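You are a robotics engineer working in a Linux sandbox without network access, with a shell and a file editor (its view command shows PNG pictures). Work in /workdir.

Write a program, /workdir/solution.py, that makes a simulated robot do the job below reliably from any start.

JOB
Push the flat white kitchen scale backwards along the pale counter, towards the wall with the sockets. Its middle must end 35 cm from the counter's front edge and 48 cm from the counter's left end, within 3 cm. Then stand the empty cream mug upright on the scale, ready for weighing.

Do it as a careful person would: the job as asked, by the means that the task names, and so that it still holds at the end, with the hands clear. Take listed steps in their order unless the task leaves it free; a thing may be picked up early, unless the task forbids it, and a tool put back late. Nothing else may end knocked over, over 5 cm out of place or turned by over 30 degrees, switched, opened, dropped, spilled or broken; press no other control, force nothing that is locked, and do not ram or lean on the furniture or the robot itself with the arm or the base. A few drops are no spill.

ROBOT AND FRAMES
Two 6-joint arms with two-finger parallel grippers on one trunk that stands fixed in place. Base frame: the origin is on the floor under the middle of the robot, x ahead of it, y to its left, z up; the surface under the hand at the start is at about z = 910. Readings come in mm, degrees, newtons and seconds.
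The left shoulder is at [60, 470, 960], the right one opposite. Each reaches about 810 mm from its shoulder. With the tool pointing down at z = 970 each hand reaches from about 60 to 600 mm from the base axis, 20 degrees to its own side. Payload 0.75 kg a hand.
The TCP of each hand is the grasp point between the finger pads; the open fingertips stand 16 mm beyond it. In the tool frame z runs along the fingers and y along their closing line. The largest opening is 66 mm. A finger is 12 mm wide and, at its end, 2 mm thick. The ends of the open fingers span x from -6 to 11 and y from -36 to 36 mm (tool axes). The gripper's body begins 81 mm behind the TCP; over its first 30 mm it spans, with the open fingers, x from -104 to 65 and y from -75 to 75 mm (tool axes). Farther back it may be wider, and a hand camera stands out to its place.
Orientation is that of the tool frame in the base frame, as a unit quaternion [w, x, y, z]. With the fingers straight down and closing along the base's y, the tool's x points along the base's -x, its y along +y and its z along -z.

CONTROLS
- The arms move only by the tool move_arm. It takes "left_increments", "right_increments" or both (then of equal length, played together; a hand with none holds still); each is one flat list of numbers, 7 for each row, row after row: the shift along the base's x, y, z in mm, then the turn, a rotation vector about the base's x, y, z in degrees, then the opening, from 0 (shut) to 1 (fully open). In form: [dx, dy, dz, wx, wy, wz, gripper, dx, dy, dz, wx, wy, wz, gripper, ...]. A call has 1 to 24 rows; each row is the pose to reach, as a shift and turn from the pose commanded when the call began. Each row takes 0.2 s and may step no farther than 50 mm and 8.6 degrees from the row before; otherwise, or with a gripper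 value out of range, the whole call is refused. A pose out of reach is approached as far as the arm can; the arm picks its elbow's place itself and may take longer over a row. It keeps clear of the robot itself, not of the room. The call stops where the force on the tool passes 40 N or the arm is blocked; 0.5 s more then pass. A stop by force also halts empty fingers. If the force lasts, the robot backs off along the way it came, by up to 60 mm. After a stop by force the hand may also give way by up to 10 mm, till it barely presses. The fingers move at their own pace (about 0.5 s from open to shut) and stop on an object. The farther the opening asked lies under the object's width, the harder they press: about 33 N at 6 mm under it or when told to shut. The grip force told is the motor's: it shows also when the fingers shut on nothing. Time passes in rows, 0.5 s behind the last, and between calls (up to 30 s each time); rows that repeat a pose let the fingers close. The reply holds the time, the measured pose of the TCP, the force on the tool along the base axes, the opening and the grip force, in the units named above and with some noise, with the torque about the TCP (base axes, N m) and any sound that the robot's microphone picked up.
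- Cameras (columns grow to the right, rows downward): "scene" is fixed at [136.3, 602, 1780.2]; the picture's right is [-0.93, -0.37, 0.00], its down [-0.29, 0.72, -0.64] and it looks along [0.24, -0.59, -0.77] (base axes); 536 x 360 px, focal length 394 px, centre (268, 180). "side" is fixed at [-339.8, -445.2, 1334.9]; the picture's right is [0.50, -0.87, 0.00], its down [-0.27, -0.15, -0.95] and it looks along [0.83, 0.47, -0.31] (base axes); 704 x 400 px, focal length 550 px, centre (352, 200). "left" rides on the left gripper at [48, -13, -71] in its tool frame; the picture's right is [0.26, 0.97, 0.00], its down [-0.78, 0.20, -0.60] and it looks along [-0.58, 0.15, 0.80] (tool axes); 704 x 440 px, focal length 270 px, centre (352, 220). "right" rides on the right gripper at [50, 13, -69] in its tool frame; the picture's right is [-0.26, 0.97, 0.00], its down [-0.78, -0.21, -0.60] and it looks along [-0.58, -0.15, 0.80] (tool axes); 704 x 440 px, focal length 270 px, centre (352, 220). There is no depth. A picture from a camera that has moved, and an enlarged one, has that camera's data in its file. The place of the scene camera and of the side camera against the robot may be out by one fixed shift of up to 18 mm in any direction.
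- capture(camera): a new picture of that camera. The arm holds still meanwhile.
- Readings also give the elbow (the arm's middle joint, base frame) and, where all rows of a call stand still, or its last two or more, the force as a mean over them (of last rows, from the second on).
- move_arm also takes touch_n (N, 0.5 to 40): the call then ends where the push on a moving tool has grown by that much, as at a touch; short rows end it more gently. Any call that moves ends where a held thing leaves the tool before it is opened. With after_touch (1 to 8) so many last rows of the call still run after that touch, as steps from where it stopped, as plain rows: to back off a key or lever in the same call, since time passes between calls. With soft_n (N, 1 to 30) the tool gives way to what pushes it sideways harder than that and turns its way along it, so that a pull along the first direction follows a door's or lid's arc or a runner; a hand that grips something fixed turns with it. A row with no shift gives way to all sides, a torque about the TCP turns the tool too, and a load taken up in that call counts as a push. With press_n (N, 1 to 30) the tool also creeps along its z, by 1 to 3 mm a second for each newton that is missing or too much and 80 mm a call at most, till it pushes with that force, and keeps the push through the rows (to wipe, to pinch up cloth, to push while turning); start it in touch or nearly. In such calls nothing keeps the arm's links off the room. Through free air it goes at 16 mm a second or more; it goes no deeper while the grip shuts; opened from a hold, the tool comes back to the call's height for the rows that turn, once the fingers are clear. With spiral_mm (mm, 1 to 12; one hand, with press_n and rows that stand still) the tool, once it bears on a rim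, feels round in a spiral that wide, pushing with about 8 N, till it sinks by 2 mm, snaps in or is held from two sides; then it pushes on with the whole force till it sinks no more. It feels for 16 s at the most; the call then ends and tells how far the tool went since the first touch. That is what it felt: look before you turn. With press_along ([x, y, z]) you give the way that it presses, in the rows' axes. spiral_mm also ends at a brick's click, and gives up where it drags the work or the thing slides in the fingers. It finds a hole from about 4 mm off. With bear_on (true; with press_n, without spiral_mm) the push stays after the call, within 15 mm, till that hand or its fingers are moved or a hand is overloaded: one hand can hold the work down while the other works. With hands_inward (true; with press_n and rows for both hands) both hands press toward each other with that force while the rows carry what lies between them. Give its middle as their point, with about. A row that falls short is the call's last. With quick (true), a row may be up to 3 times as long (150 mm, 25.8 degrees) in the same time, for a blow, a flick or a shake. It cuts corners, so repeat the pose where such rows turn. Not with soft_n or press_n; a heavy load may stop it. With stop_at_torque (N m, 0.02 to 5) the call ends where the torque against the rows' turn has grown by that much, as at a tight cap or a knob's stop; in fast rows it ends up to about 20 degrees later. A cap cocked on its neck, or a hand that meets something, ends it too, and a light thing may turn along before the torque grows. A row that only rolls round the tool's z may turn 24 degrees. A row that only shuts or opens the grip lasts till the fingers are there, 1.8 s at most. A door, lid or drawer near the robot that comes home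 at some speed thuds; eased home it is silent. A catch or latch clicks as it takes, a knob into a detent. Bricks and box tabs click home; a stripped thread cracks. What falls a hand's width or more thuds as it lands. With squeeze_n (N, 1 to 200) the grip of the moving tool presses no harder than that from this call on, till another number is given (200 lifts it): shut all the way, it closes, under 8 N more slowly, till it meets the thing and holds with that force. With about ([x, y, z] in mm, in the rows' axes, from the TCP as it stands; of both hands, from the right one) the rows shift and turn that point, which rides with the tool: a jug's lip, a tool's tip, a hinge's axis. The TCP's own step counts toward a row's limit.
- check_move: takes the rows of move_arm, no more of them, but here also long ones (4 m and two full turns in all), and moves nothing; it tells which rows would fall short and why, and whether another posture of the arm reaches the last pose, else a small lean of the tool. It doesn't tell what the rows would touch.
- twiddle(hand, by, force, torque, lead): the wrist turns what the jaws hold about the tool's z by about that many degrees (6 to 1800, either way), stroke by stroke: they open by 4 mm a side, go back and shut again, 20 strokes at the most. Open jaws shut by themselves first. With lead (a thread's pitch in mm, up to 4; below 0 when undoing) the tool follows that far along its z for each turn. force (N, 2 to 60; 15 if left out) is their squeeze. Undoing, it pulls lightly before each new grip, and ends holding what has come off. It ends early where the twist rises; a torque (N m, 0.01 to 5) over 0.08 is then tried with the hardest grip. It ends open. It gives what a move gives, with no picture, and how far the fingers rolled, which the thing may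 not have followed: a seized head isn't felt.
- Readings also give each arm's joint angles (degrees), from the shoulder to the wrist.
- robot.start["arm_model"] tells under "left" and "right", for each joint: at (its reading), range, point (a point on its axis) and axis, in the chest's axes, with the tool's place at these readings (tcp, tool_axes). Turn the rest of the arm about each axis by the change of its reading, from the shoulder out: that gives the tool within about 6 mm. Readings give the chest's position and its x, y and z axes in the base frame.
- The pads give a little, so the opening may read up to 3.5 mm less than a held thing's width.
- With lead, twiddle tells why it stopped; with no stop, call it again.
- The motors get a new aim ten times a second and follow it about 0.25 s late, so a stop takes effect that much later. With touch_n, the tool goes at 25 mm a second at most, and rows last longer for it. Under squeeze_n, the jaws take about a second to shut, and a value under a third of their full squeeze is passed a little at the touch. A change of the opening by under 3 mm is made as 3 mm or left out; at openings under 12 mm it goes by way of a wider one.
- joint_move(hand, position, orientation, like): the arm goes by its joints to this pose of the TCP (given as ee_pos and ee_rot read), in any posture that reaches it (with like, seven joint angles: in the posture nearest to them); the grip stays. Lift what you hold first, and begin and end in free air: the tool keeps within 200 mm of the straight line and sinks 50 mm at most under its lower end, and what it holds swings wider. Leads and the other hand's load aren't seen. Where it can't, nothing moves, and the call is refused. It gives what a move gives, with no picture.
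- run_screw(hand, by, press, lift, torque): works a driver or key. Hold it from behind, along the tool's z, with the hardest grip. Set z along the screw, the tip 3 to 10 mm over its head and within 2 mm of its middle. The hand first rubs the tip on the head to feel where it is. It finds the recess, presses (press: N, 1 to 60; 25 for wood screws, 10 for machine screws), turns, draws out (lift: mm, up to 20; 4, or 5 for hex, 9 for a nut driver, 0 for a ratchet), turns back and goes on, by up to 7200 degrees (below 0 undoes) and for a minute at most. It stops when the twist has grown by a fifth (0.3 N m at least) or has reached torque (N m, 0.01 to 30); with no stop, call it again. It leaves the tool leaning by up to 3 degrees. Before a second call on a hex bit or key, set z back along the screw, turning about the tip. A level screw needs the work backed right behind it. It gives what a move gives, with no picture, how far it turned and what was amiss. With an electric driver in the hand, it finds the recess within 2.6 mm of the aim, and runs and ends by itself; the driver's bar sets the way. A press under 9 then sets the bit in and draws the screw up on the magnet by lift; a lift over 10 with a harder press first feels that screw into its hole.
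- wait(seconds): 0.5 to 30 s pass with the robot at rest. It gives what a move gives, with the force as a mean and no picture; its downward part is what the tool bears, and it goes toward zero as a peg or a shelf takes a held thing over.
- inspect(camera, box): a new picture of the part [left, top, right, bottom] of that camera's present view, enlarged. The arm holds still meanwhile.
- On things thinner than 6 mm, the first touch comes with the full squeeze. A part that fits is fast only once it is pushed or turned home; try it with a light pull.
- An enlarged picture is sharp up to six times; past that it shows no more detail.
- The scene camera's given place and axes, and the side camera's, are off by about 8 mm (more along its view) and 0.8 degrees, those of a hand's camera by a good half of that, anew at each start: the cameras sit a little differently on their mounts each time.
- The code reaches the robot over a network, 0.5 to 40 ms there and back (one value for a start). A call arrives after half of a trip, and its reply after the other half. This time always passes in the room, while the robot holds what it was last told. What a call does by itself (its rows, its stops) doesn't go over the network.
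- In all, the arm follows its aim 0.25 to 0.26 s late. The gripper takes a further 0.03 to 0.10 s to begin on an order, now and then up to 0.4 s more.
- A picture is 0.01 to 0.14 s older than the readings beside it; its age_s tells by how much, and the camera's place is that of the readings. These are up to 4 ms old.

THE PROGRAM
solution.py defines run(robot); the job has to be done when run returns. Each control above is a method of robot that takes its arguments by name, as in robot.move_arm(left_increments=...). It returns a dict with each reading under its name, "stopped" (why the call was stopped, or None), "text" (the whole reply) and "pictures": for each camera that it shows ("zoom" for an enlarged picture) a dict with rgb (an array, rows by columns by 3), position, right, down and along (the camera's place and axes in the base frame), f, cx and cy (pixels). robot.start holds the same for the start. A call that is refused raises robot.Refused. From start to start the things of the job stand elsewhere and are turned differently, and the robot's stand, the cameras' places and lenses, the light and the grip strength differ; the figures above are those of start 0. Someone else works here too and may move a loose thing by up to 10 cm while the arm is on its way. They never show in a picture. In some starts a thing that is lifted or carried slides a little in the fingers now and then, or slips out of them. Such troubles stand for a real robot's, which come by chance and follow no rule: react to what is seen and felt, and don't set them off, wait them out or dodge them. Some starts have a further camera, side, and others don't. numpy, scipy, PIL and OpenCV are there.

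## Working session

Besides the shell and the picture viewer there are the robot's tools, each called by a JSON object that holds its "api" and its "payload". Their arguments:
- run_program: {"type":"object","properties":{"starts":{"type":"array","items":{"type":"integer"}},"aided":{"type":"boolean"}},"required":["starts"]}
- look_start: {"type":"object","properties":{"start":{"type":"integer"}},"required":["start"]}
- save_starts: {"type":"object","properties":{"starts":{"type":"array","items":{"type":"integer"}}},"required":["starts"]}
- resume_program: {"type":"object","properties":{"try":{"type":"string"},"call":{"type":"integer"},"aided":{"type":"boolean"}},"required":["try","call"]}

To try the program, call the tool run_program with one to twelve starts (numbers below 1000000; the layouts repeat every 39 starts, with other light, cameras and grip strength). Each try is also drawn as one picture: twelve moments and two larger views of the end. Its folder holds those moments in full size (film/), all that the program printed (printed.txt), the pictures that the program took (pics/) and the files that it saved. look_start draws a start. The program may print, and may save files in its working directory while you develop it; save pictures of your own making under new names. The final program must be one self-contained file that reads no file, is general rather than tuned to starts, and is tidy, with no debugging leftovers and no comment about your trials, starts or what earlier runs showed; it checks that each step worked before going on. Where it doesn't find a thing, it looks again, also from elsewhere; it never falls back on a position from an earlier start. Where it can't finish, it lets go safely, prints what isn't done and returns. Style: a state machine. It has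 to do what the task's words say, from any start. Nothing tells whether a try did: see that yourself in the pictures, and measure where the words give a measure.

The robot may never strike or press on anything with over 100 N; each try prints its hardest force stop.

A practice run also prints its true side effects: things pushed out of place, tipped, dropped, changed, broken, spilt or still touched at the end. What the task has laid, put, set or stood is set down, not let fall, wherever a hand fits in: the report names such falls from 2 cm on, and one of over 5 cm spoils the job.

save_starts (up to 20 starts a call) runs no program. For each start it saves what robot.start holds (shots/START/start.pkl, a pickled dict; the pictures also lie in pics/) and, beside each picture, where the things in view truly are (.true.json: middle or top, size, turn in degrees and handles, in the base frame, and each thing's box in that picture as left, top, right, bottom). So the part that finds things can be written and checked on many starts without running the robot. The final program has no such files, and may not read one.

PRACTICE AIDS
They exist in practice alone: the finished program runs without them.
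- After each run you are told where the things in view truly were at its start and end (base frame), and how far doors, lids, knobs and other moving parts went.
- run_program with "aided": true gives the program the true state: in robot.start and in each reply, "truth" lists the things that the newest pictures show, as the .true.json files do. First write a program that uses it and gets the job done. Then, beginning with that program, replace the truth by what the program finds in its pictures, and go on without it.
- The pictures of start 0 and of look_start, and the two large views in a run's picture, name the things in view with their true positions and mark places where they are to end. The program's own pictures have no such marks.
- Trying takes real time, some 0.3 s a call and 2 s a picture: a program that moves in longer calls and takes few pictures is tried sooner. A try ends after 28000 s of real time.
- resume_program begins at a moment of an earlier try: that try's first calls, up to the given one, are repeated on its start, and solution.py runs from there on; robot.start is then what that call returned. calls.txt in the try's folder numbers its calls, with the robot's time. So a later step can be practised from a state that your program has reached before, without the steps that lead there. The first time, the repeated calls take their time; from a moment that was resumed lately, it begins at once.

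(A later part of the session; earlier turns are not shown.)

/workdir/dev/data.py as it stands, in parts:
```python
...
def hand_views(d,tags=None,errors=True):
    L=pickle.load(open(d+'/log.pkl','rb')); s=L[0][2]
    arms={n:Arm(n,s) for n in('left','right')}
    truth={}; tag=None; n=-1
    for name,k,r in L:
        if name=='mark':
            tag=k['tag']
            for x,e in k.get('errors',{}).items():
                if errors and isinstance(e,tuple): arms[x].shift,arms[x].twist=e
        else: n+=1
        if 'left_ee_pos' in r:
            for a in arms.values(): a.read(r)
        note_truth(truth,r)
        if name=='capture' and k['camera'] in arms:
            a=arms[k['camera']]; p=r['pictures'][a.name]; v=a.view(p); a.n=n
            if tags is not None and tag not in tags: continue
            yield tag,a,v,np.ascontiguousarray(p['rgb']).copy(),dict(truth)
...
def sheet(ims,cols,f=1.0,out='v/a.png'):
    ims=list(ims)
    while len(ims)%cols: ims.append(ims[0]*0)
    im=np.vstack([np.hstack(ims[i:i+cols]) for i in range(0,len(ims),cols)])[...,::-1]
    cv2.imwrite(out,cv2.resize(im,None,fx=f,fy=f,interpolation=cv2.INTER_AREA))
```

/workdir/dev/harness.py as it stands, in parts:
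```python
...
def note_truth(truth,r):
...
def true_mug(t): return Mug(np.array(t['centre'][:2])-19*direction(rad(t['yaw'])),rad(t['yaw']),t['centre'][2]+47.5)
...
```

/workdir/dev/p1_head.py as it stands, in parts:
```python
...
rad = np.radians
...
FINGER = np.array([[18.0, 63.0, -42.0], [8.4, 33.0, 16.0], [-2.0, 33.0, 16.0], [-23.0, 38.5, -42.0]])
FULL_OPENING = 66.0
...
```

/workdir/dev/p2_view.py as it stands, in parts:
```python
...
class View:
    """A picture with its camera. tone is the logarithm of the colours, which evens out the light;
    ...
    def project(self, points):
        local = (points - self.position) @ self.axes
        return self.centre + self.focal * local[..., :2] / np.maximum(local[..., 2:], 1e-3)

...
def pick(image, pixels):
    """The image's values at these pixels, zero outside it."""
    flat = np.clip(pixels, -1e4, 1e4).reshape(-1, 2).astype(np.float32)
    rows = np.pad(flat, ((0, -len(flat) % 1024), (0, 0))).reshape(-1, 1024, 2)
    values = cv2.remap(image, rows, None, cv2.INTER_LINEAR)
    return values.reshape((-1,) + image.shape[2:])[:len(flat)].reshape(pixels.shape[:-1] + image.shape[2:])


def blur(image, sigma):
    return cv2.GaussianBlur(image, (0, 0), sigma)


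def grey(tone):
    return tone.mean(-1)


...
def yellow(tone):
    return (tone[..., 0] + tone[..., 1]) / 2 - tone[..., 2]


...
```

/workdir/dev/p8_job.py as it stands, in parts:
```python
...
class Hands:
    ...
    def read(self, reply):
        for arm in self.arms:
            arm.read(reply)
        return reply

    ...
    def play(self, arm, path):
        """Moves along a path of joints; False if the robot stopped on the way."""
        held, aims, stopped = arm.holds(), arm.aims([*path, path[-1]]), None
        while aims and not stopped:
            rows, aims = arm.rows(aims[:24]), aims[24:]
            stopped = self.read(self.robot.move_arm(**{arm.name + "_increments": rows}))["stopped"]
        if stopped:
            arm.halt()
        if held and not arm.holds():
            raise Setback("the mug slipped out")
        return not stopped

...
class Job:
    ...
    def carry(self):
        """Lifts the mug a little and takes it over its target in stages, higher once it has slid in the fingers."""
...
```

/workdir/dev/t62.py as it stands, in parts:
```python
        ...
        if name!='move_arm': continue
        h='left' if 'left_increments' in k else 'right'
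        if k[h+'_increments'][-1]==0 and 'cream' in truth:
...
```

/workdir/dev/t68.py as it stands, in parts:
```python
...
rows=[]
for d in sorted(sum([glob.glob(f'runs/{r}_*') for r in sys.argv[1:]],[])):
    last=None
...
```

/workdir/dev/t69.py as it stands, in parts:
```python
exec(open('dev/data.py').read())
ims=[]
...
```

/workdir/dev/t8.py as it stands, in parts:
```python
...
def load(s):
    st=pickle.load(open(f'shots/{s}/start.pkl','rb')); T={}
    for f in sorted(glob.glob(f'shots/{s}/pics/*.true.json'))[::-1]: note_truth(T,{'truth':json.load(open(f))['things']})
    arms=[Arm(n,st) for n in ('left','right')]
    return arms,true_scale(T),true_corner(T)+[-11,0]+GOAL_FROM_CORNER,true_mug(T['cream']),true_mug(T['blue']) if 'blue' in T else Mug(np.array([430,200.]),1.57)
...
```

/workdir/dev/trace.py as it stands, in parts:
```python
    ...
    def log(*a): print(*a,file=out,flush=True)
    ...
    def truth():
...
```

View /workdir/v/a.png

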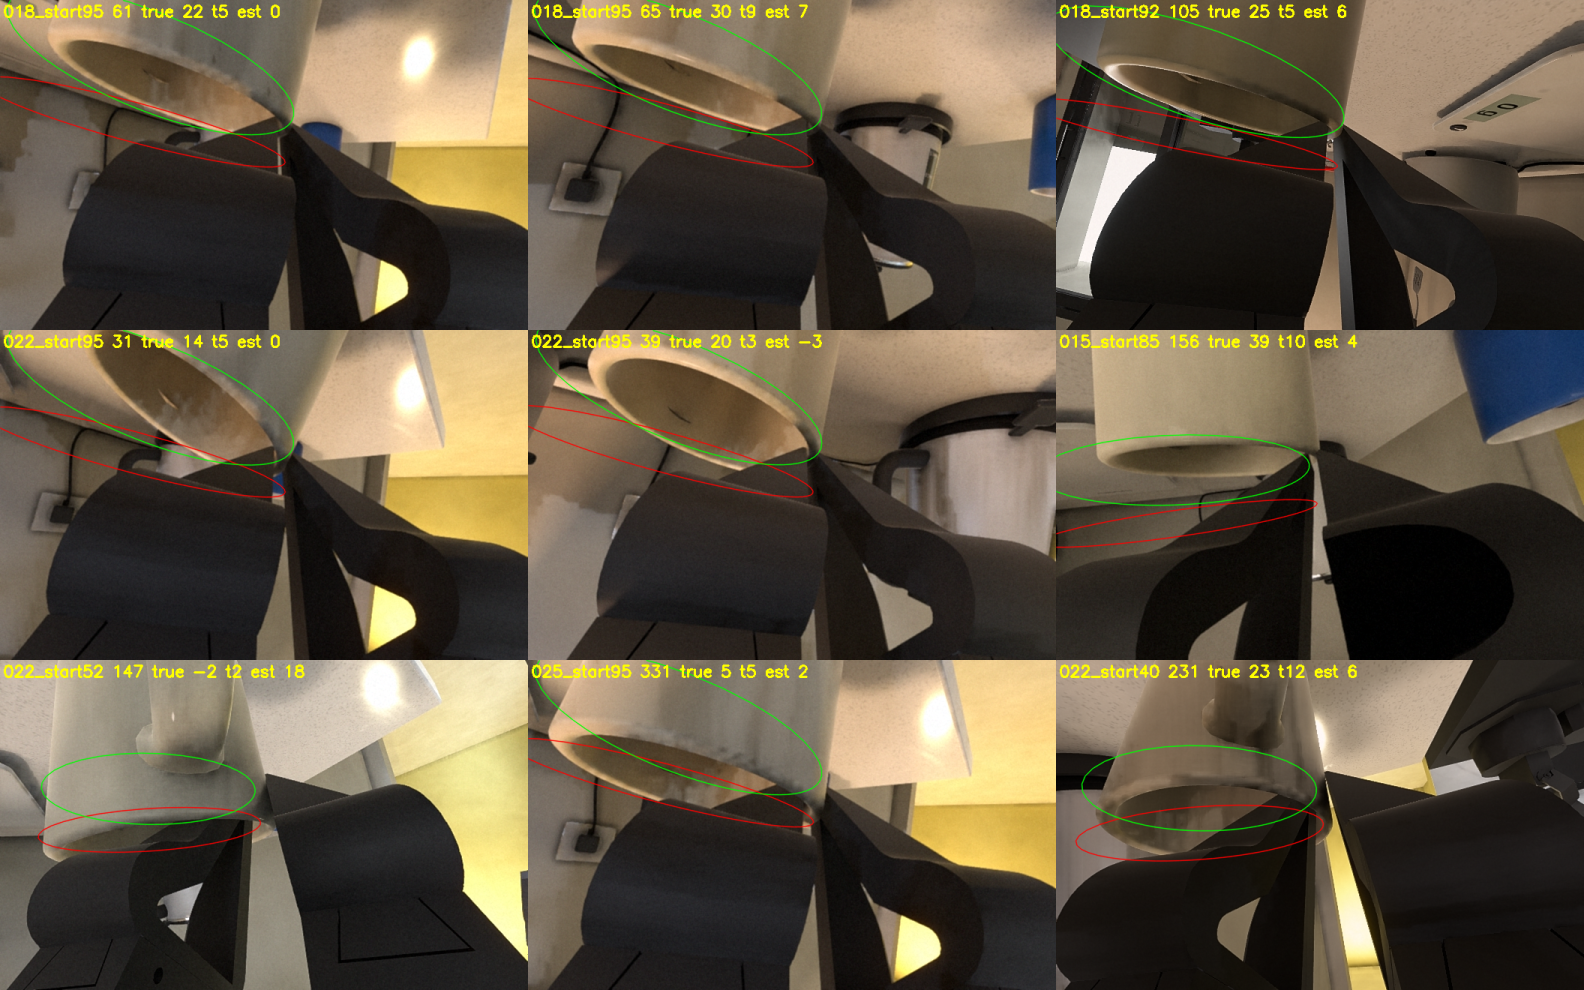

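```bash
cd /workdir && cat > dev/t70.py <<'E'
exec(open('dev/data.py').read())
out=[]
for d in sorted(sum([glob.glob(f'runs/{r}_*') for r in sys.argv[1:]],[])):
    L=pickle.load(open(d+'/log.pkl','rb')); truth={}; n=-1; held=None; dz={}
    for name,k,r in L:
        if name=='mark': continue
        n+=1; note_truth(truth,r)
        if name=='move_arm':
            h='left' if 'left_increments' in k else 'right'
            if k[h+'_increments'][-1]==0 and 'cream' in truth:
                now=r[h+'_ee_pos'][2]-truth['cream']['centre'][2]
                if held is None: held=now
            else: held=None
        if held is not None: dz[n]=now-held
    last=None; cid=0
    for tag,a,v,rgb,T in hand_views(d):
        if tag=='carry':
            M=true_mug(T['cream'])
            if last!='carry': side=np.sign((a.position[:2]-M.xy)@a.axes[:2,1]); tilt=np.arccos(-a.axes[2,2]); cid+=1
            out.append(dict(d=d[5:],n=a.n,cid=cid,arm=a.name,side=side,tilt=tilt,dz=dz.get(a.n,0),mt=T['cream']['tilt'],w=a.width,rgb=rgb,cam=replace(a.camera,tone=None,free=None),axes=a.axes))
        last=tag
pickle.dump([{**o,'cam':vars(o['cam'])} for o in out],open('v/carry.pkl','wb')); print(len(out))
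E
python dev/t70.py 013 014 015 016 017 018 021 022 023 025
cat > dev/t71.py <<'E'
exec(open('dev/data.py').read())
O=pickle.load(open('v/carry.pkl','rb'))
def pts(o,z):
    share=(16-z)/58
    return np.stack([8.4+9.6*share,-o['side']*(o['w']/2+1+0.5*30*share),z],-1)
sel=[o for o in O if o['dz']>10][::2][:12]+[o for o in O if o['dz']<7][::12][:18]
ims=[]
for o in sel:
    cam=View(**o['cam']); rgb=o['rgb'].copy(); u=cam.project(pts(o,np.arange(-20,17,4.)))
    for p in u: cv2.circle(rgb,tuple(np.round(p).astype(int)),1,(255,0,0),-1)
    c=np.round(cam.project(np.array([8,0,4.]))).astype(int)
    im=cv2.resize(rgb[c[1]-60:c[1]+60,c[0]-70:c[0]+70],None,fx=1.8,fy=1.8)
    cv2.putText(im,f"{o['arm'][0]}{o['side']:.0f} t{np.degrees(o['tilt']):.0f} dz{o['dz']:.0f} m{o['mt']}",(2,16),0,0.55,(255,255,0),2); ims.append(im)
sheet(ims,6)
E
python dev/t71.py
```

```text
421
```

View /workdir/v/a.png

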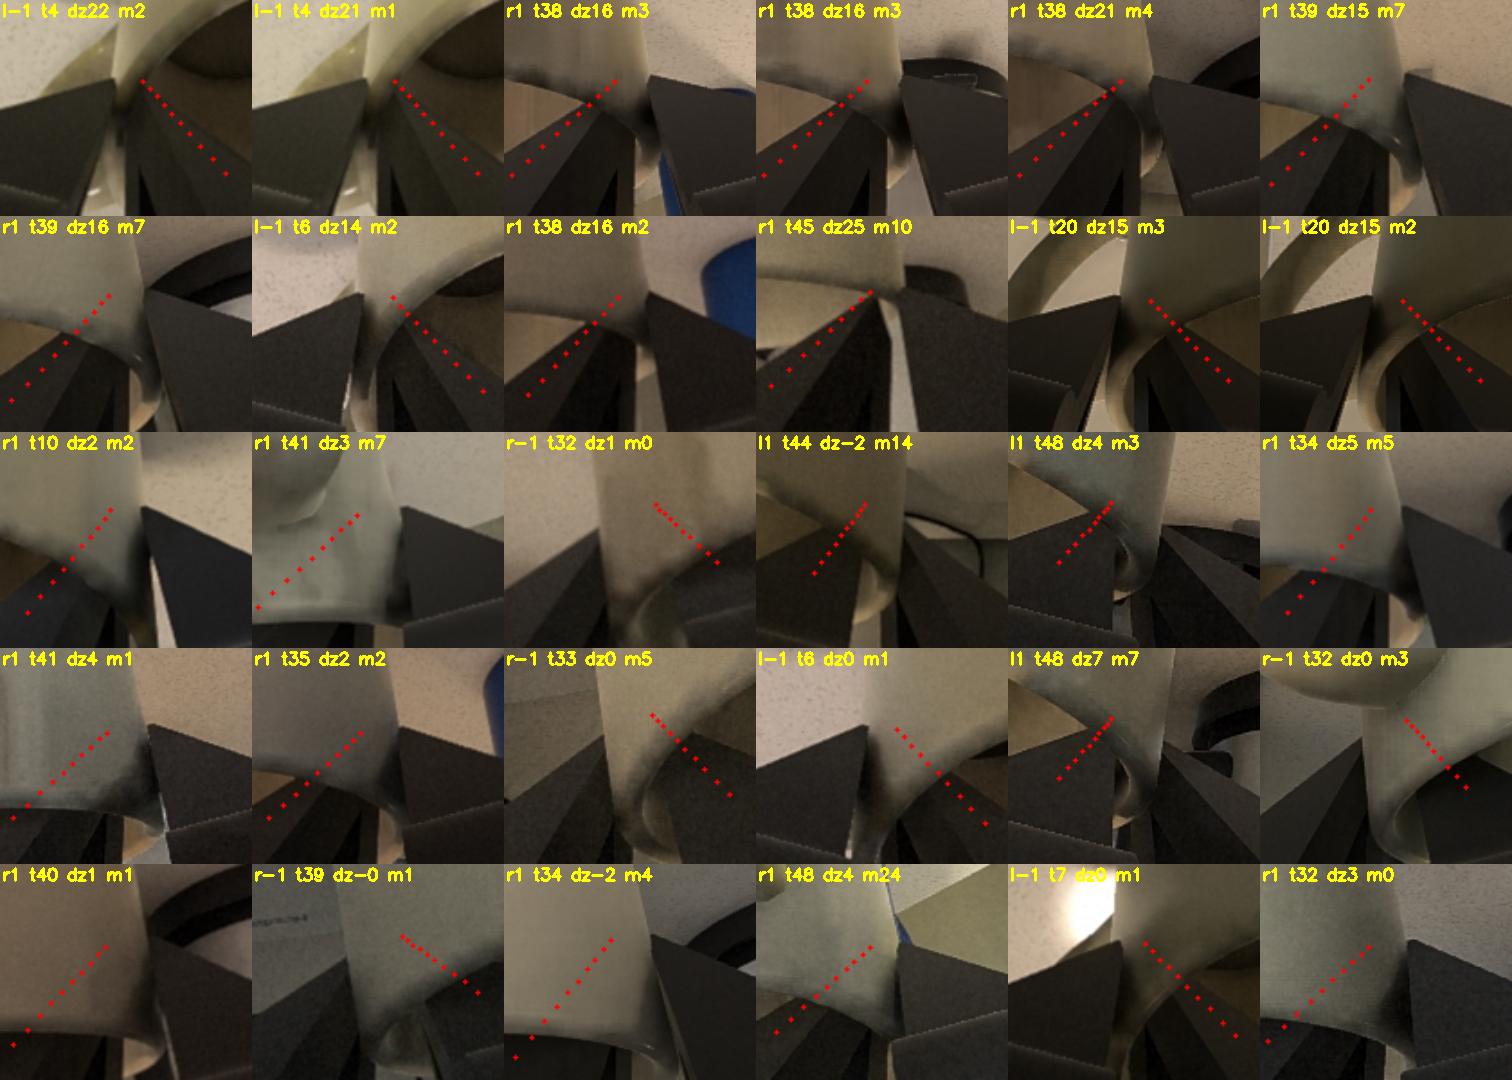

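```bash
cd /workdir && cat > dev/t72.py <<'E'
exec(open('dev/data.py').read())
from itertools import groupby
O=pickle.load(open('v/carry.pkl','rb'))
def hidden(o):
    cam=View(**o['cam']); tone=np.log(o['rgb'].astype(np.float32)+10)
    root,tip=FINGER[:2]+[0,(o['w']-FULL_OPENING)/2,0]
    shares=np.arange(-4,50,.5)/58
    line=tip+shares[:,None]*(root-tip)
    pts=np.stack([line*[1,0,1]+[0,-o['side'],0]*(tip[1]+k*(line[:,1:2]-tip[1])) for k in (.15,.25,.35,.45)])
    g=blur(grey(pick(tone,cam.project(pts))).mean(0)[None],1.5)[0]
    # best two-level split: light before, dark after
    dark=np.median(g[-10:]); light=np.percentile(g,90)
    level=dark+0.35*(light-dark)
    return 0.5*np.clip((g-level)/0.1+.5,0,1).sum()-4,light-dark
for key,g in groupby(O,key=lambda o:(o['d'],o['cid'])):
    g=list(g); o=g[0]
    print(key[0].ljust(12),f"{o['arm'][0]}{o['side']:2.0f} t{np.degrees(o['tilt']):2.0f}",f'c{hidden(o)[1]:.1f}',' '.join(f"{x['dz']:.0f}/{x['mt']}:{hidden(x)[0]:.0f}" for x in g))
E
python dev/t72.py
```

```text
013_start39  r 1 t10 c1.1 2/2:26 2/2:26 2/2:24 2/2:24 3/2:25 6/2:22
013_start40  l-1 t 4 c0.1 22/2:33 23/2:25 21/1:34
013_start40  l 1 t 6 c1.0 1/2:13 1/2:13 0/3:14
013_start40  r 1 t38 c0.6 14/3:20 16/3:12 16/3:14 16/3:14 16/3:15 21/4:7
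013_start43  r 1 t41 c1.3 1/4:45 2/7:42 2/7:42 3/7:42 2/7:42 2/7:42
013_start45  r 1 t13 c1.0 1/1:25 1/1:25
013_start45  r 1 t37 c0.9 -0/2:36 -0/2:36 -1/3:35 -1/4:35 -2/4:35
013_start46  r 1 t39 c1.2 4/7:37 22/12:24 15/7:21 15/7:21 16/7:22 17/6:21
013_start50  r-1 t32 c1.0 1/0:33 1/0:34 1/1:34 2/1:34 2/1:34
013_start52  l-1 t 6 c1.2 1/1:21 2/1:20
013_start52  r 1 t44 c1.1 3/7:34 4/10:30 4/11:30
013_start53  l 1 t44 c0.7 2/11:21 1/12:21 -1/13:19 -2/14:18 -2/14:25 -4/14:19
013_start55  r-1 t33 c1.0 2/2:16 1/3:17 3/6:13 2/9:10
013_start56  l 1 t 6 c0.9 4/3:7 3/3:7
013_start56  l 1 t48 c0.8 2/1:22 4/4:15 4/4:15 4/3:9 5/3:9 6/2:9 6/3:5
013_start57  r-1 t39 c1.2 -1/2:31 -1/1:31 0/1:31 1/1:30 1/1:30
014_start39  r 1 t34 c1.0 2/5:30 2/5:30 4/5:26 5/5:27 5/4:27 6/4:27
014_start41  l-1 t12 c0.9 2/2:22 1/1:23
014_start41  r 1 t34 c1.0 2/2:28 2/5:26 1/6:26 1/6:25 1/6:24
014_start42  r 1 t41 c1.2 2/0:35 2/0:36 4/1:35 4/2:36 5/2:36 5/2:36
014_start43  r 1 t41 c1.3 0/1:38 1/2:38 1/2:38 1/2:38 2/3:38 2/2:38
014_start44  r 1 t35 c1.0 2/2:27 2/2:27 2/2:27 4/7:22 5/6:22 4/7:22
014_start47  r-1 t41 c1.0 4/8:36 3/7:37 4/8:37 3/7:37
014_start48  r-1 t33 c1.2 1/1:26 2/5:19 1/5:18 0/5:19 0/5:19
014_start50  r-1 t38 c0.8 1/1:20 2/4:18 3/5:19 3/5:20 4/4:20 3/4:21
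014_start51  r 1 t36 c0.9 1/2:33 2/2:34 2/0:34 3/1:34 3/0:34
014_start52  l-1 t 6 c1.3 0/1:25 14/2:11 15/2:11
014_start52  l-1 t 5 c1.1 2/1:23 1/0:23
014_start52  r 1 t43 c0.8 -0/1:34 -1/2:34 -2/2:34 -3/3:34 -3/3:34 -4/3:33
014_start56  l 1 t48 c1.0 3/4:29 3/3:29 6/7:10 7/7:23 7/6:10 7/6:7
014_start58  r 1 t32 c1.0 -0/1:34 -1/1:35 -2/3:34 -2/2:34 -3/3:34 -3/3:34
015_start78  r-1 t16 c1.2 1/1:23 1/2:23
015_start78  r-1 t32 c1.1 1/2:30 1/2:30 0/3:30 0/2:30 0/2:30 -0/2:30
015_start80  l 1 t 6 c0.7 3/3:8 3/3:6
015_start80  l 1 t 6 c1.1 3/2:18 3/2:15 4/2:15
015_start80  r 1 t38 c0.9 2/1:38 16/2:15 16/2:14
015_start80  r 1 t40 c1.0 1/0:35 1/1:34 1/1:34 0/1:34
015_start85  r 1 t45 c1.0 -0/5:26 25/10:12 22/3:17
015_start85  r 1 t44 c1.1 4/11:31 4/10:31 5/11:31 5/10:31
015_start86  l-1 t15 c1.3 0/1:25 0/1:25
015_start86  r-1 t38 c1.1 -0/1:35
015_start86  r-1 t39 c1.2 1/0:32 1/1:32 -0/1:32 0/1:32
015_start90  l-1 t20 c0.6 15/3:18 15/3:21 15/2:22
015_start90  r 1 t23 c1.0 0/1:32 1/4:30 2/4:30 3/4:29 3/3:30
015_start97  r 1 t34 c1.4 1/2:33 -1/3:33 -2/3:33 -2/3:33 -2/3:33 -2/4:33
016_start81  r 1 t39 c1.2 2/1:33 2/1:33 2/1:33
016_start93  r 1 t29 c1.1 1/1:35 2/2:35 1/2:35 1/2:35
017_start49  l-1 t 6 c1.2 2/1:22 1/0:23
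017_start54  r 1 t32 c1.1 0/3:33 0/3:34
017_start79  r 1 t48 c1.2 4/24:29
017_start79  l 1 t 7 c0.7 2/2:9 2/2:9 1/2:10
017_start79  l 1 t 5 c0.9 2/2:12 2/2:14 2/2:15
017_start79  r 1 t42 c1.2 5/14:30 6/14:30
017_start81  r 1 t42 c1.1 0/2:32 2/1:32
017_start82  l-1 t 7 c0.9 1/1:23 0/1:25
017_start82  r 1 t42 c1.1 5/11:30 5/12:30
017_start88  l-1 t 6 c1.1 1/0:23 0/1:23
017_start88  r-1 t42 c1.2 -0/5:42 0/4:41 0/3:41
017_start96  r-1 t42 c1.3 2/3:36 1/3:36
018_start117 r 1 t32 c0.8 1/1:34 1/0:34 3/0:33 4/1:33 4/1:33 4/1:33
018_start118 l-1 t 6 c1.5 1/1:17 1/1:17
018_start118 l 1 t 4 c0.6 2/2:13 1/2:14
018_start118 r 1 t39 c1.2 3/6:29 5/5:29 6/5:29 6/6:29 6/6:29 6/5:28
018_start119 l 1 t 4 c1.1 3/3:12 3/2:13
018_start119 r 1 t35 c1.2 1/1:33 1/1:33 1/1:33 1/1:33 0/1:33 0/1:33
018_start120 r 1 t41 c1.4 0/0:39 1/1:39 2/1:38 3/1:39 4/1:39 5/2:39
018_start121 r 1 t45 c1.2 5/8:36 6/8:37 6/8:37 6/9:37 6/8:37 6/8:37
018_start122 r 1 t36 c1.3 0/2:33 0/2:33 1/2:33 1/2:34 2/2:34 2/2:34
018_start79  l-1 t 6 c1.1 0/1:21 0/0:22
018_start79  l 1 t 4 c0.9 0/2:12 1/2:12 0/1:13
018_start79  r 1 t40 c1.0 3/7:32 4/6:32 6/5:31 6/6:31 6/5:31 6/4:32
018_start82  r 1 t39 c1.2 0/6:46 0/6:46 2/7:46 1/6:46 2/5:46
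018_start89  r-1 t39 c0.9 3/3:20 2/8:17 2/8:18 3/8:18 3/8:19 3/8:19
018_start91  l-1 t 6 c1.2 1/1:19 0/0:19 0/0:19
018_start91  l-1 t 4 c1.0 1/1:21 1/0:20 1/0:20
018_start91  r 1 t40 c1.1 -0/3:31 -2/4:30 -2/4:31 -2/5:31 -3/5:31 -4/6:31
018_start92  l 1 t48 c0.4 17/5:30 18/5:30 30/13:27 21/5:24 25/10:22
018_start95  l 1 t48 c0.3 18/5:40 17/5:41 21/9:34 22/10:18 22/10:25
021_start100 l-1 t35 c1.0 0/3:37 -0/5:37 -0/4:36 -1/4:36
021_start108 r-1 t47 c1.2 3/5:35
021_start108 l-1 t46 c1.2 3/4:28 3/5:27
021_start108 r-1 t48 c1.3 1/7:30 -0/8:29 -1/8:29 -1/8:29
021_start139 l-1 t36 c1.4 0/2:29 -0/3:30 -0/3:30 -1/3:30
021_start22  l-1 t38 c1.1 5/4:34
021_start61  l-1 t39 c1.1 0/1:32 -1/2:32 -0/2:32 -1/2:32
021_start69  r-1 t47 c1.0 2/3:33 2/3:33 1/3:33 2/3:33 2/3:33
022_start108 r-1 t48 c1.2 3/3:35 3/5:35 3/5:35 3/5:35
022_start139 l-1 t35 c1.4 1/3:34 0/4:35 -0/4:34 -1/4:34
022_start22  l-1 t35 c1.1 2/3:31 1/4:30 1/4:30 1/4:30
022_start40  l-1 t19 c0.8 1/2:20 2/2:20 4/7:17 3/7:18
022_start40  l-1 t 5 c1.1 1/0:23 -0/1:23
022_start40  r 1 t42 c0.9 0/2:30 3/4:22
022_start40  r 1 t41 c0.9 6/12:27 6/13:27 6/13:26 6/13:26 6/12:27
022_start46  r 1 t39 c1.1 2/2:36 3/1:37 3/1:36 4/1:36 6/1:36 5/1:36
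022_start52  l-1 t 6 c1.3 1/1:19 1/2:18
022_start52  l 1 t 6 c0.6 1/1:11 3/3:12 2/2:13
022_start52  r 1 t43 c1.0 -1/2:41 2/10:32 2/11:32 1/11:32 0/12:32 -0/12:32
022_start80  l 1 t 6 c1.0 3/3:15 2/2:16
022_start80  r 1 t39 c1.1 1/2:41 -0/2:41 -0/2:41 -0/2:41 -1/1:41
022_start85  r 1 t39 c1.1 1/0:40 1/1:39 2/1:39 4/0:39 5/1:38
022_start86  l-1 t15 c1.3 -0/0:23 -1/1:23
022_start86  r-1 t35 c1.1 -0/1:31 0/2:28 0/2:28 0/2:27 1/5:23
022_start90  r 1 t32 c0.9 2/2:33 3/2:32 2/1:32 3/1:32 3/1:32
022_start92  l 1 t44 c0.6 2/3:28 3/4:29 2/4:29 -0/5:28 -2/5:30
022_start95  l 1 t47 c0.3 15/5:19 19/6:14 19/5:15 20/4:8 21/3:6 21/3:14
023_start95  l 1 t49 c0.8 4/5:26
023_start95  l 1 t49 c0.7 3/6:21 4/8:15 6/7:12 7/6:8 7/5:12
025_start95  l 1 t48 c0.7 3/5:25
```

```bash
cd /workdir && cat > dev/t73.py <<'E'
exec(open('dev/data.py').read())
from itertools import groupby
O=pickle.load(open('v/carry.pkl','rb'))
def prof(o):
    cam=View(**o['cam']); tone=np.log(o['rgb'].astype(np.float32)+10)
    root,tip=FINGER[:2]+[0,(o['w']-FULL_OPENING)/2,0]
    shares=np.arange(0,52,1)/58
    line=tip+shares[:,None]*(root-tip)
    pts=np.stack([line*[1,0,1]+[0,-o['side'],0]*(tip[1]+k*(line[:,1:2]-tip[1])) for k in (.15,.25,.35,.45)])
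    return pick(tone,cam.project(pts)).mean(0)
P=[prof(o) for o in O]
def cover(p,ky,th,soft):
    g=grey(p)+ky*yellow(p); return np.clip((g-np.median(g[-8:])-th)/soft+.5,0,1).sum()
G=[list(g) for k,g in groupby(range(len(O)),key=lambda i:(O[i]['d'],O[i]['cid']))]
for ky in (0,1,2):
  for th,soft in ((.2,.2),(.3,.3),(.4,.3),(.4,.6)):
    C=np.array([cover(p,ky,th,soft) for p in P]); calm=[];slid=[]
    for g in G:
        for i in g[1:]:
            ddz=O[i]['dz']-O[g[0]]['dz']; dt=O[i]['mt']-O[g[0]]['mt']
            if abs(ddz)<6 and dt<4: calm.append(C[g[0]]-C[i])
            if ddz>10: slid.append(C[g[0]]-C[i])
    hi=[i for i in range(len(O)) if O[i]['tilt']>rad(28)]
    print(ky,th,soft,'calm',np.percentile(calm,[1,50,95,99,100]),'slid',np.percentile(slid,[0,20,50,100]),'abs slid',np.percentile([C[i] for i in hi if O[i]['dz']>13],[0,50,90,100]),'abs calm',np.percentile([C[i] for i in hi if O[i]['dz']<6],[0,3,10,50]))
E
python dev/t73.py
```

```text
0 0.2 0.2 calm [-8.3  0.1  6.3 20.8 24. ] slid [-10.1  11.7  15.2  23.2] abs slid [ 1.9 18.7 25.3 27.8] abs calm [ 4.1 18.1 21.6 33.9]
0 0.3 0.3 calm [-8.3  0.1  7.7 21.6 25.5] slid [-14.7  13.7  15.7  23.6] abs slid [ 0.2 14.2 22.3 24.6] abs calm [ 2.  15.3 20.2 33.3]
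0 0.4 0.3 calm [-7.5  0.2  8.2 22.  26.7] slid [-14.3  13.7  15.8  23.9] abs slid [ 0.  10.6 21.3 23.7] abs calm [ 0.7 12.4 18.8 32.7]
0 0.4 0.6 calm [-6.2  0.2  8.2 21.1 25.5] slid [-9.9 13.1 15.8 24.2] abs slid [ 0.6 11.1 21.3 24.2] abs calm [ 1.5 12.3 18.8 32.6]
1 0.2 0.2 calm [-10.5   0.3   6.7  19.8  23.2] slid [-11.1  10.7  14.4  23.1] abs slid [ 2.  20.6 27.4 30.6] abs calm [ 5.  19.1 22.5 34. ]
1 0.3 0.3 calm [-10.4   0.2   7.1  20.2  24.6] slid [-12.7  13.5  15.2  23.2] abs slid [ 0.5 15.2 22.7 25.3] abs calm [ 3.  18.  20.7 33.5]
1 0.4 0.3 calm [-8.8  0.3  6.2 20.8 25.6] slid [-13.2  13.9  15.4  23.6] abs slid [ 0.  12.  21.6 23.9] abs calm [ 1.3 15.2 19.3 32.9]
1 0.4 0.6 calm [-7.8  0.3  5.2 20.  24.6] slid [-10.2  12.9  15.5  23.9] abs slid [ 0.7 12.6 21.6 25. ] abs calm [ 2.  14.4 19.1 32.9]
2 0.2 0.2 calm [-13.6   0.4   5.5  18.7  22.1] slid [-13.1  10.3  12.9  23. ] abs slid [ 9.3 21.8 28.5 33.1] abs calm [ 5.7 19.7 23.3 34.3]
2 0.3 0.3 calm [-10.7   0.3   4.7  19.   22.8] slid [-12.3  13.4  14.9  23.1] abs slid [ 2.4 16.5 23.3 26.1] abs calm [ 3.7 16.1 21.4 33.8]
2 0.4 0.3 calm [-9.8  0.4  4.6 19.3 23.4] slid [-11.   14.   15.2  23.4] abs slid [ 0.2 13.6 22.3 24. ] abs calm [ 1.7 10.9 19.6 33.1]
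2 0.4 0.6 calm [-9.2  0.4  4.6 17.8 22.7] slid [-10.2  12.8  15.   23.7] abs slid [ 3.1 14.4 22.  25.1] abs calm [ 2.5 12.1 19.5 33.1]
```

```bash
cd /workdir && cat > dev/t74.py <<'E'
exec(open('dev/t73.py').read().split('for ky in')[0])
ims=[]
for d in ('013_start56','014_start56','023_start95','022_start95','018_start95'):
    idx=[i for i,o in enumerate(O) if o['d']==d and o['tilt']>rad(40)][-6:]
    for i in idx+[idx[-1]]*(6-len(idx)):
        o=O[i]; cam=View(**o['cam']); rgb=o['rgb'].copy()
        root,tip=FINGER[:2]+[0,(o['w']-FULL_OPENING)/2,0]; line=tip+(np.arange(0,52,5)/58)[:,None]*(root-tip)
        for p in cam.project(line*[1,0,1]+[0,-o['side'],0]*(tip[1]+.3*(line[:,1:2]-tip[1]))): cv2.circle(rgb,tuple(np.round(p).astype(int)),1,(255,0,0),-1)
        c=np.round(cam.project(np.array([8,0,4.]))).astype(int)
        im=cv2.resize(rgb[c[1]-100:c[1]+60,c[0]-150:c[0]+50],None,fx=1.25,fy=1.25)
        cv2.putText(im,f"dz{o['dz']:.0f} m{o['mt']} w{o['w']:.0f} c{cover(P[i],1,.35,.4):.0f}",(2,16),0,0.55,(255,255,0),2); ims.append(im)
sheet(ims,6)
E
python dev/t74.py
```

```text
(no output)
```

View /workdir/v/a.png

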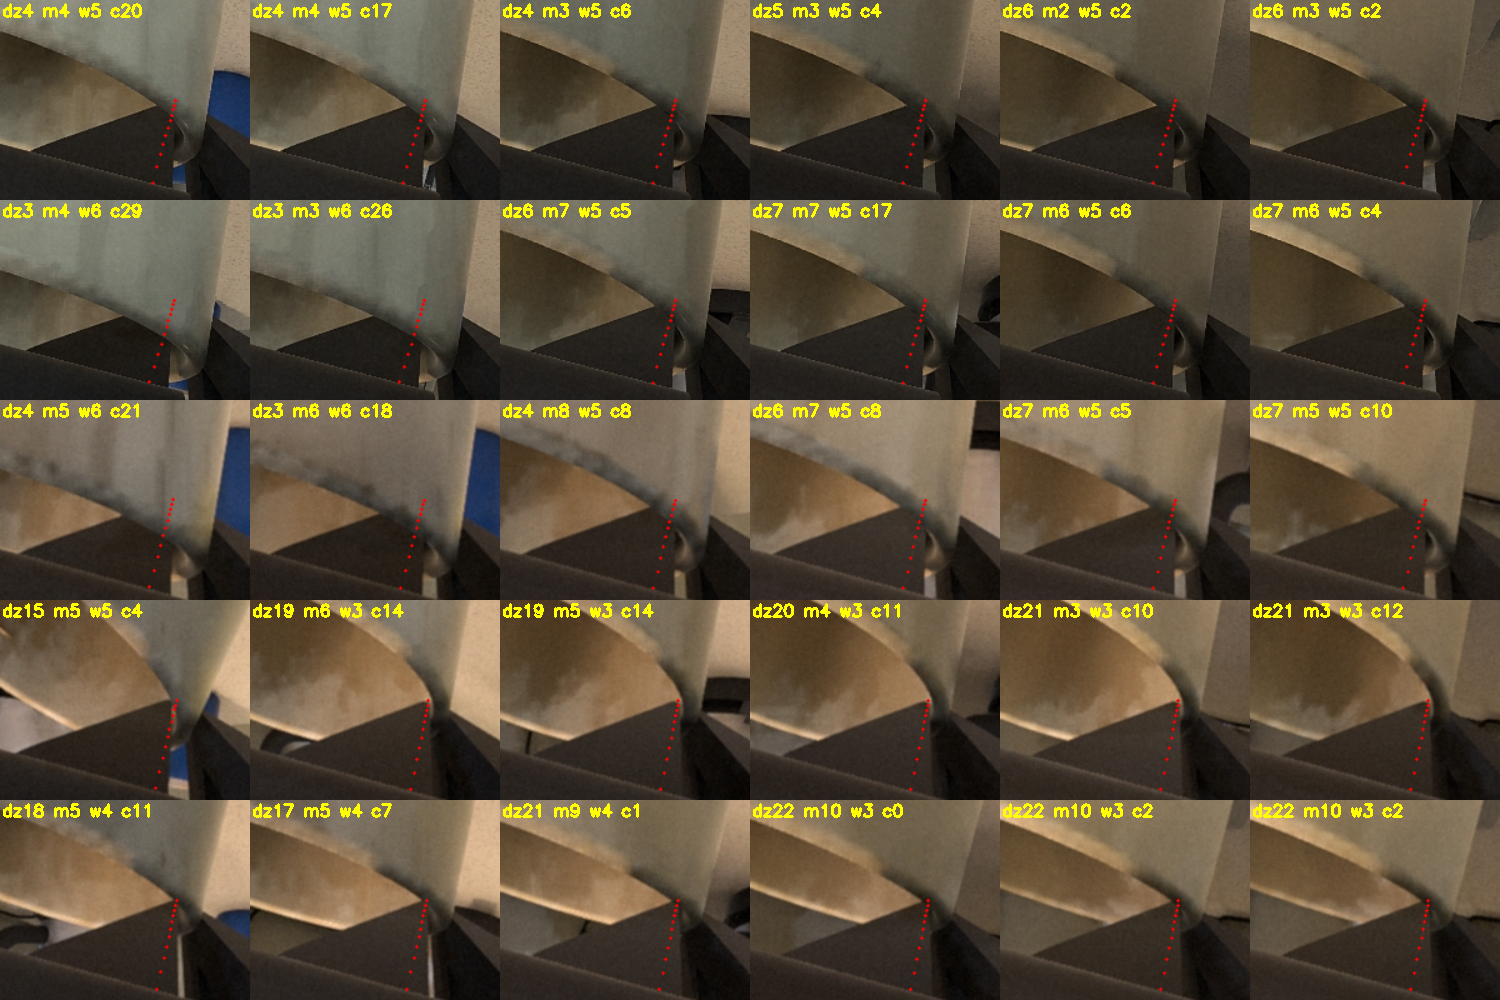

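```bash
cd /workdir && cat > dev/t74.py <<'E'
exec(open('dev/t73.py').read().split('for ky in')[0])
ims=[]
for arm,side in product(('left','right'),(1,-1)):
    idx=[i for i,o in enumerate(O) if o['arm']==arm and o['side']==side and o['tilt']>rad(30)]
    for i in [idx[k] for k in np.linspace(0,len(idx)-1,5).astype(int)]:
        o=O[i]; cam=View(**o['cam']); rgb=o['rgb'].copy()
        root,tip=FINGER[:2]+[0,(o['w']-FULL_OPENING)/2,0]; line=tip+(np.arange(0,52,5)/58)[:,None]*(root-tip)
        for k,col in ((0,(0,255,0)),(.5,(255,0,0)),(1,(0,255,255))):
          for p in cam.project(line*[1,0,1]+[0,-o['side'],0]*(tip[1]+k*(line[:,1:2]-tip[1]))): cv2.circle(rgb,tuple(np.round(p).astype(int)),1,col,-1)
        c=np.round(cam.project(np.array([8,0,4.]))).astype(int)
        im=cv2.resize(rgb[c[1]-60:c[1]+120,c[0]-150:c[0]+150],None,fx=1,fy=1)
        cv2.putText(im,f"{arm}{side} dz{o['dz']:.0f} m{o['mt']} w{o['w']:.0f}",(2,16),0,0.55,(255,255,0),2); ims.append(im)
sheet(ims,5)
E
python dev/t74.py
```

```text
(no output)
```

View /workdir/v/a.png

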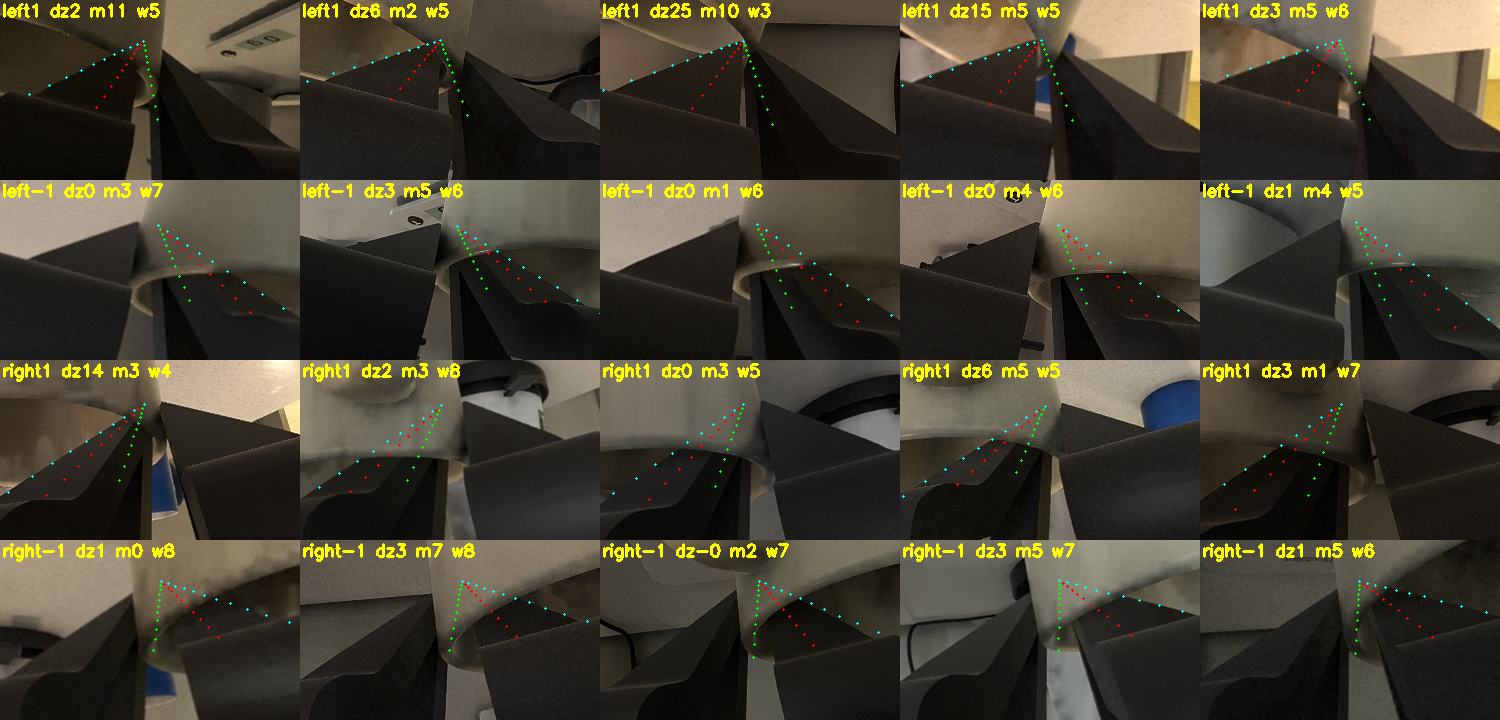

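```bash
cd /workdir && sed -i 's/for k in (.15,.25,.35,.45)/for k in (.45,.55,.65,.75)/' dev/t73.py && python dev/t73.py && cat > dev/t75.py <<'E'
exec(open('dev/t73.py').read().split('for ky in')[0])
for g in G:
    o=O[g[0]]; c=[cover(P[i],1,.25,.3) for i in g]
    if np.ptp(c)>6 or max(O[i]['dz'] for i in g)>10: print(o['d'].ljust(12),f"{o['arm'][0]}{o['side']:2.0f} t{np.degrees(o['tilt']):2.0f}",' '.join(f"{O[i]['dz']:.0f}/{O[i]['mt']}:{x:.0f}" for i,x in zip(g,c)))
E
python dev/t75.py
```

```text
0 0.2 0.2 calm [-3.7  0.3  7.5 18.7 19.8] slid [-5.3 11.7 16.2 23. ] abs slid [ 0.9 12.7 19.5 26. ] abs calm [ 4.5 15.8 19.1 30.8]
0 0.3 0.3 calm [-1.6  0.3  6.8 19.8 21.4] slid [-2.6 12.5 16.2 23.4] abs slid [ 0.3  8.3 17.2 19.7] abs calm [ 3.4 14.  17.8 30.1]
0 0.4 0.3 calm [-2.6  0.2  6.8 20.8 23.2] slid [-0.7 12.5 16.3 24. ] abs slid [ 0.   3.3 16.7 19.3] abs calm [ 2.4 12.5 16.6 29.4]
0 0.4 0.6 calm [-4.6  0.3  7.1 20.9 22.9] slid [-2.5 12.5 16.4 24.2] abs slid [ 0.3  6.8 16.4 19.4] abs calm [ 2.7 12.5 16.8 29.4]
1 0.2 0.2 calm [-4.3  0.3  7.2 18.  20. ] slid [-0.2 11.6 16.3 22.7] abs slid [ 1.1 13.7 24.  28.7] abs calm [ 5.7 16.7 19.6 31.2]
1 0.3 0.3 calm [-2.   0.3  6.7 19.5 21. ] slid [ 0.8 12.4 16.3 23.3] abs slid [ 0.4  9.7 17.4 20. ] abs calm [ 4.2 13.5 18.4 30.2]
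1 0.4 0.3 calm [-1.2  0.3  6.3 20.1 22. ] slid [ 0.9 12.6 16.4 23.9] abs slid [ 0.   4.3 16.8 19.4] abs calm [ 2.9 11.2 17.1 29.6]
1 0.4 0.6 calm [-2.5  0.3  6.4 20.2 21.9] slid [ 0.1 12.3 16.5 24. ] abs slid [ 0.4  8.6 16.8 19.6] abs calm [ 3.3 11.7 17.3 29.6]
2 0.2 0.2 calm [-3.5  0.4  6.  17.7 20.9] slid [ 3.  12.1 15.5 22.5] abs slid [ 4.  16.6 24.6 29.3] abs calm [ 6.9 17.4 20.1 31.8]
2 0.3 0.3 calm [-1.9  0.4  6.1 19.4 21.2] slid [ 3.5 12.5 16.5 23.2] abs slid [ 0.9 10.8 17.8 20.4] abs calm [ 5.1 14.4 18.6 30.6]
2 0.4 0.3 calm [-1.7  0.3  6.  19.6 21.9] slid [ 3.2 12.8 16.4 23.9] abs slid [ 0.1  5.9 17.1 19.6] abs calm [ 3.2 11.1 17.1 29.6]
2 0.4 0.6 calm [-3.8  0.4  5.3 19.2 21.6] slid [ 2.2 12.4 16.6 23.9] abs slid [ 1.3 10.2 17.2 20. ] abs calm [ 3.6 12.2 17.3 29.9]
013_start40  l-1 t 4 22/2:5 23/2:4 21/1:10
013_start40  r 1 t38 14/3:15 16/3:12 16/3:14 16/3:10 16/3:11 21/4:5
013_start46  r 1 t39 4/7:34 22/12:21 15/7:18 15/7:18 16/7:18 17/6:18
013_start55  r-1 t33 2/2:16 1/3:16 3/6:12 2/9:5
013_start56  l 1 t48 2/1:24 4/4:15 4/4:16 4/3:12 5/3:9 6/2:7 6/3:6
014_start48  r-1 t33 1/1:25 2/5:17 1/5:17 0/5:17 0/5:17
014_start52  l-1 t 6 0/1:22 14/2:11 15/2:11
014_start56  l 1 t48 3/4:30 3/3:30 6/7:11 7/7:11 7/6:10 7/6:9
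015_start80  r 1 t38 2/1:36 16/2:13 16/2:13
015_start85  r 1 t45 -0/5:24 25/10:7 22/3:7
015_start90  l-1 t20 15/3:15 15/3:15 15/2:16
018_start92  l 1 t48 17/5:18 18/5:18 30/13:17 21/5:22 25/10:14
018_start95  l 1 t48 18/5:5 17/5:7 21/9:2 22/10:1 22/10:2
022_start40  r 1 t42 0/2:27 3/4:19
022_start52  r 1 t43 -1/2:39 2/10:28 2/11:29 1/11:28 0/12:28 -0/12:28
022_start86  r-1 t35 -0/1:30 0/2:26 0/2:26 0/2:27 1/5:21
022_start95  l 1 t47 15/5:16 19/6:13 19/5:13 20/4:10 21/3:6 21/3:7
023_start95  l 1 t49 3/6:20 4/8:15 6/7:15 7/6:10 7/5:14
```

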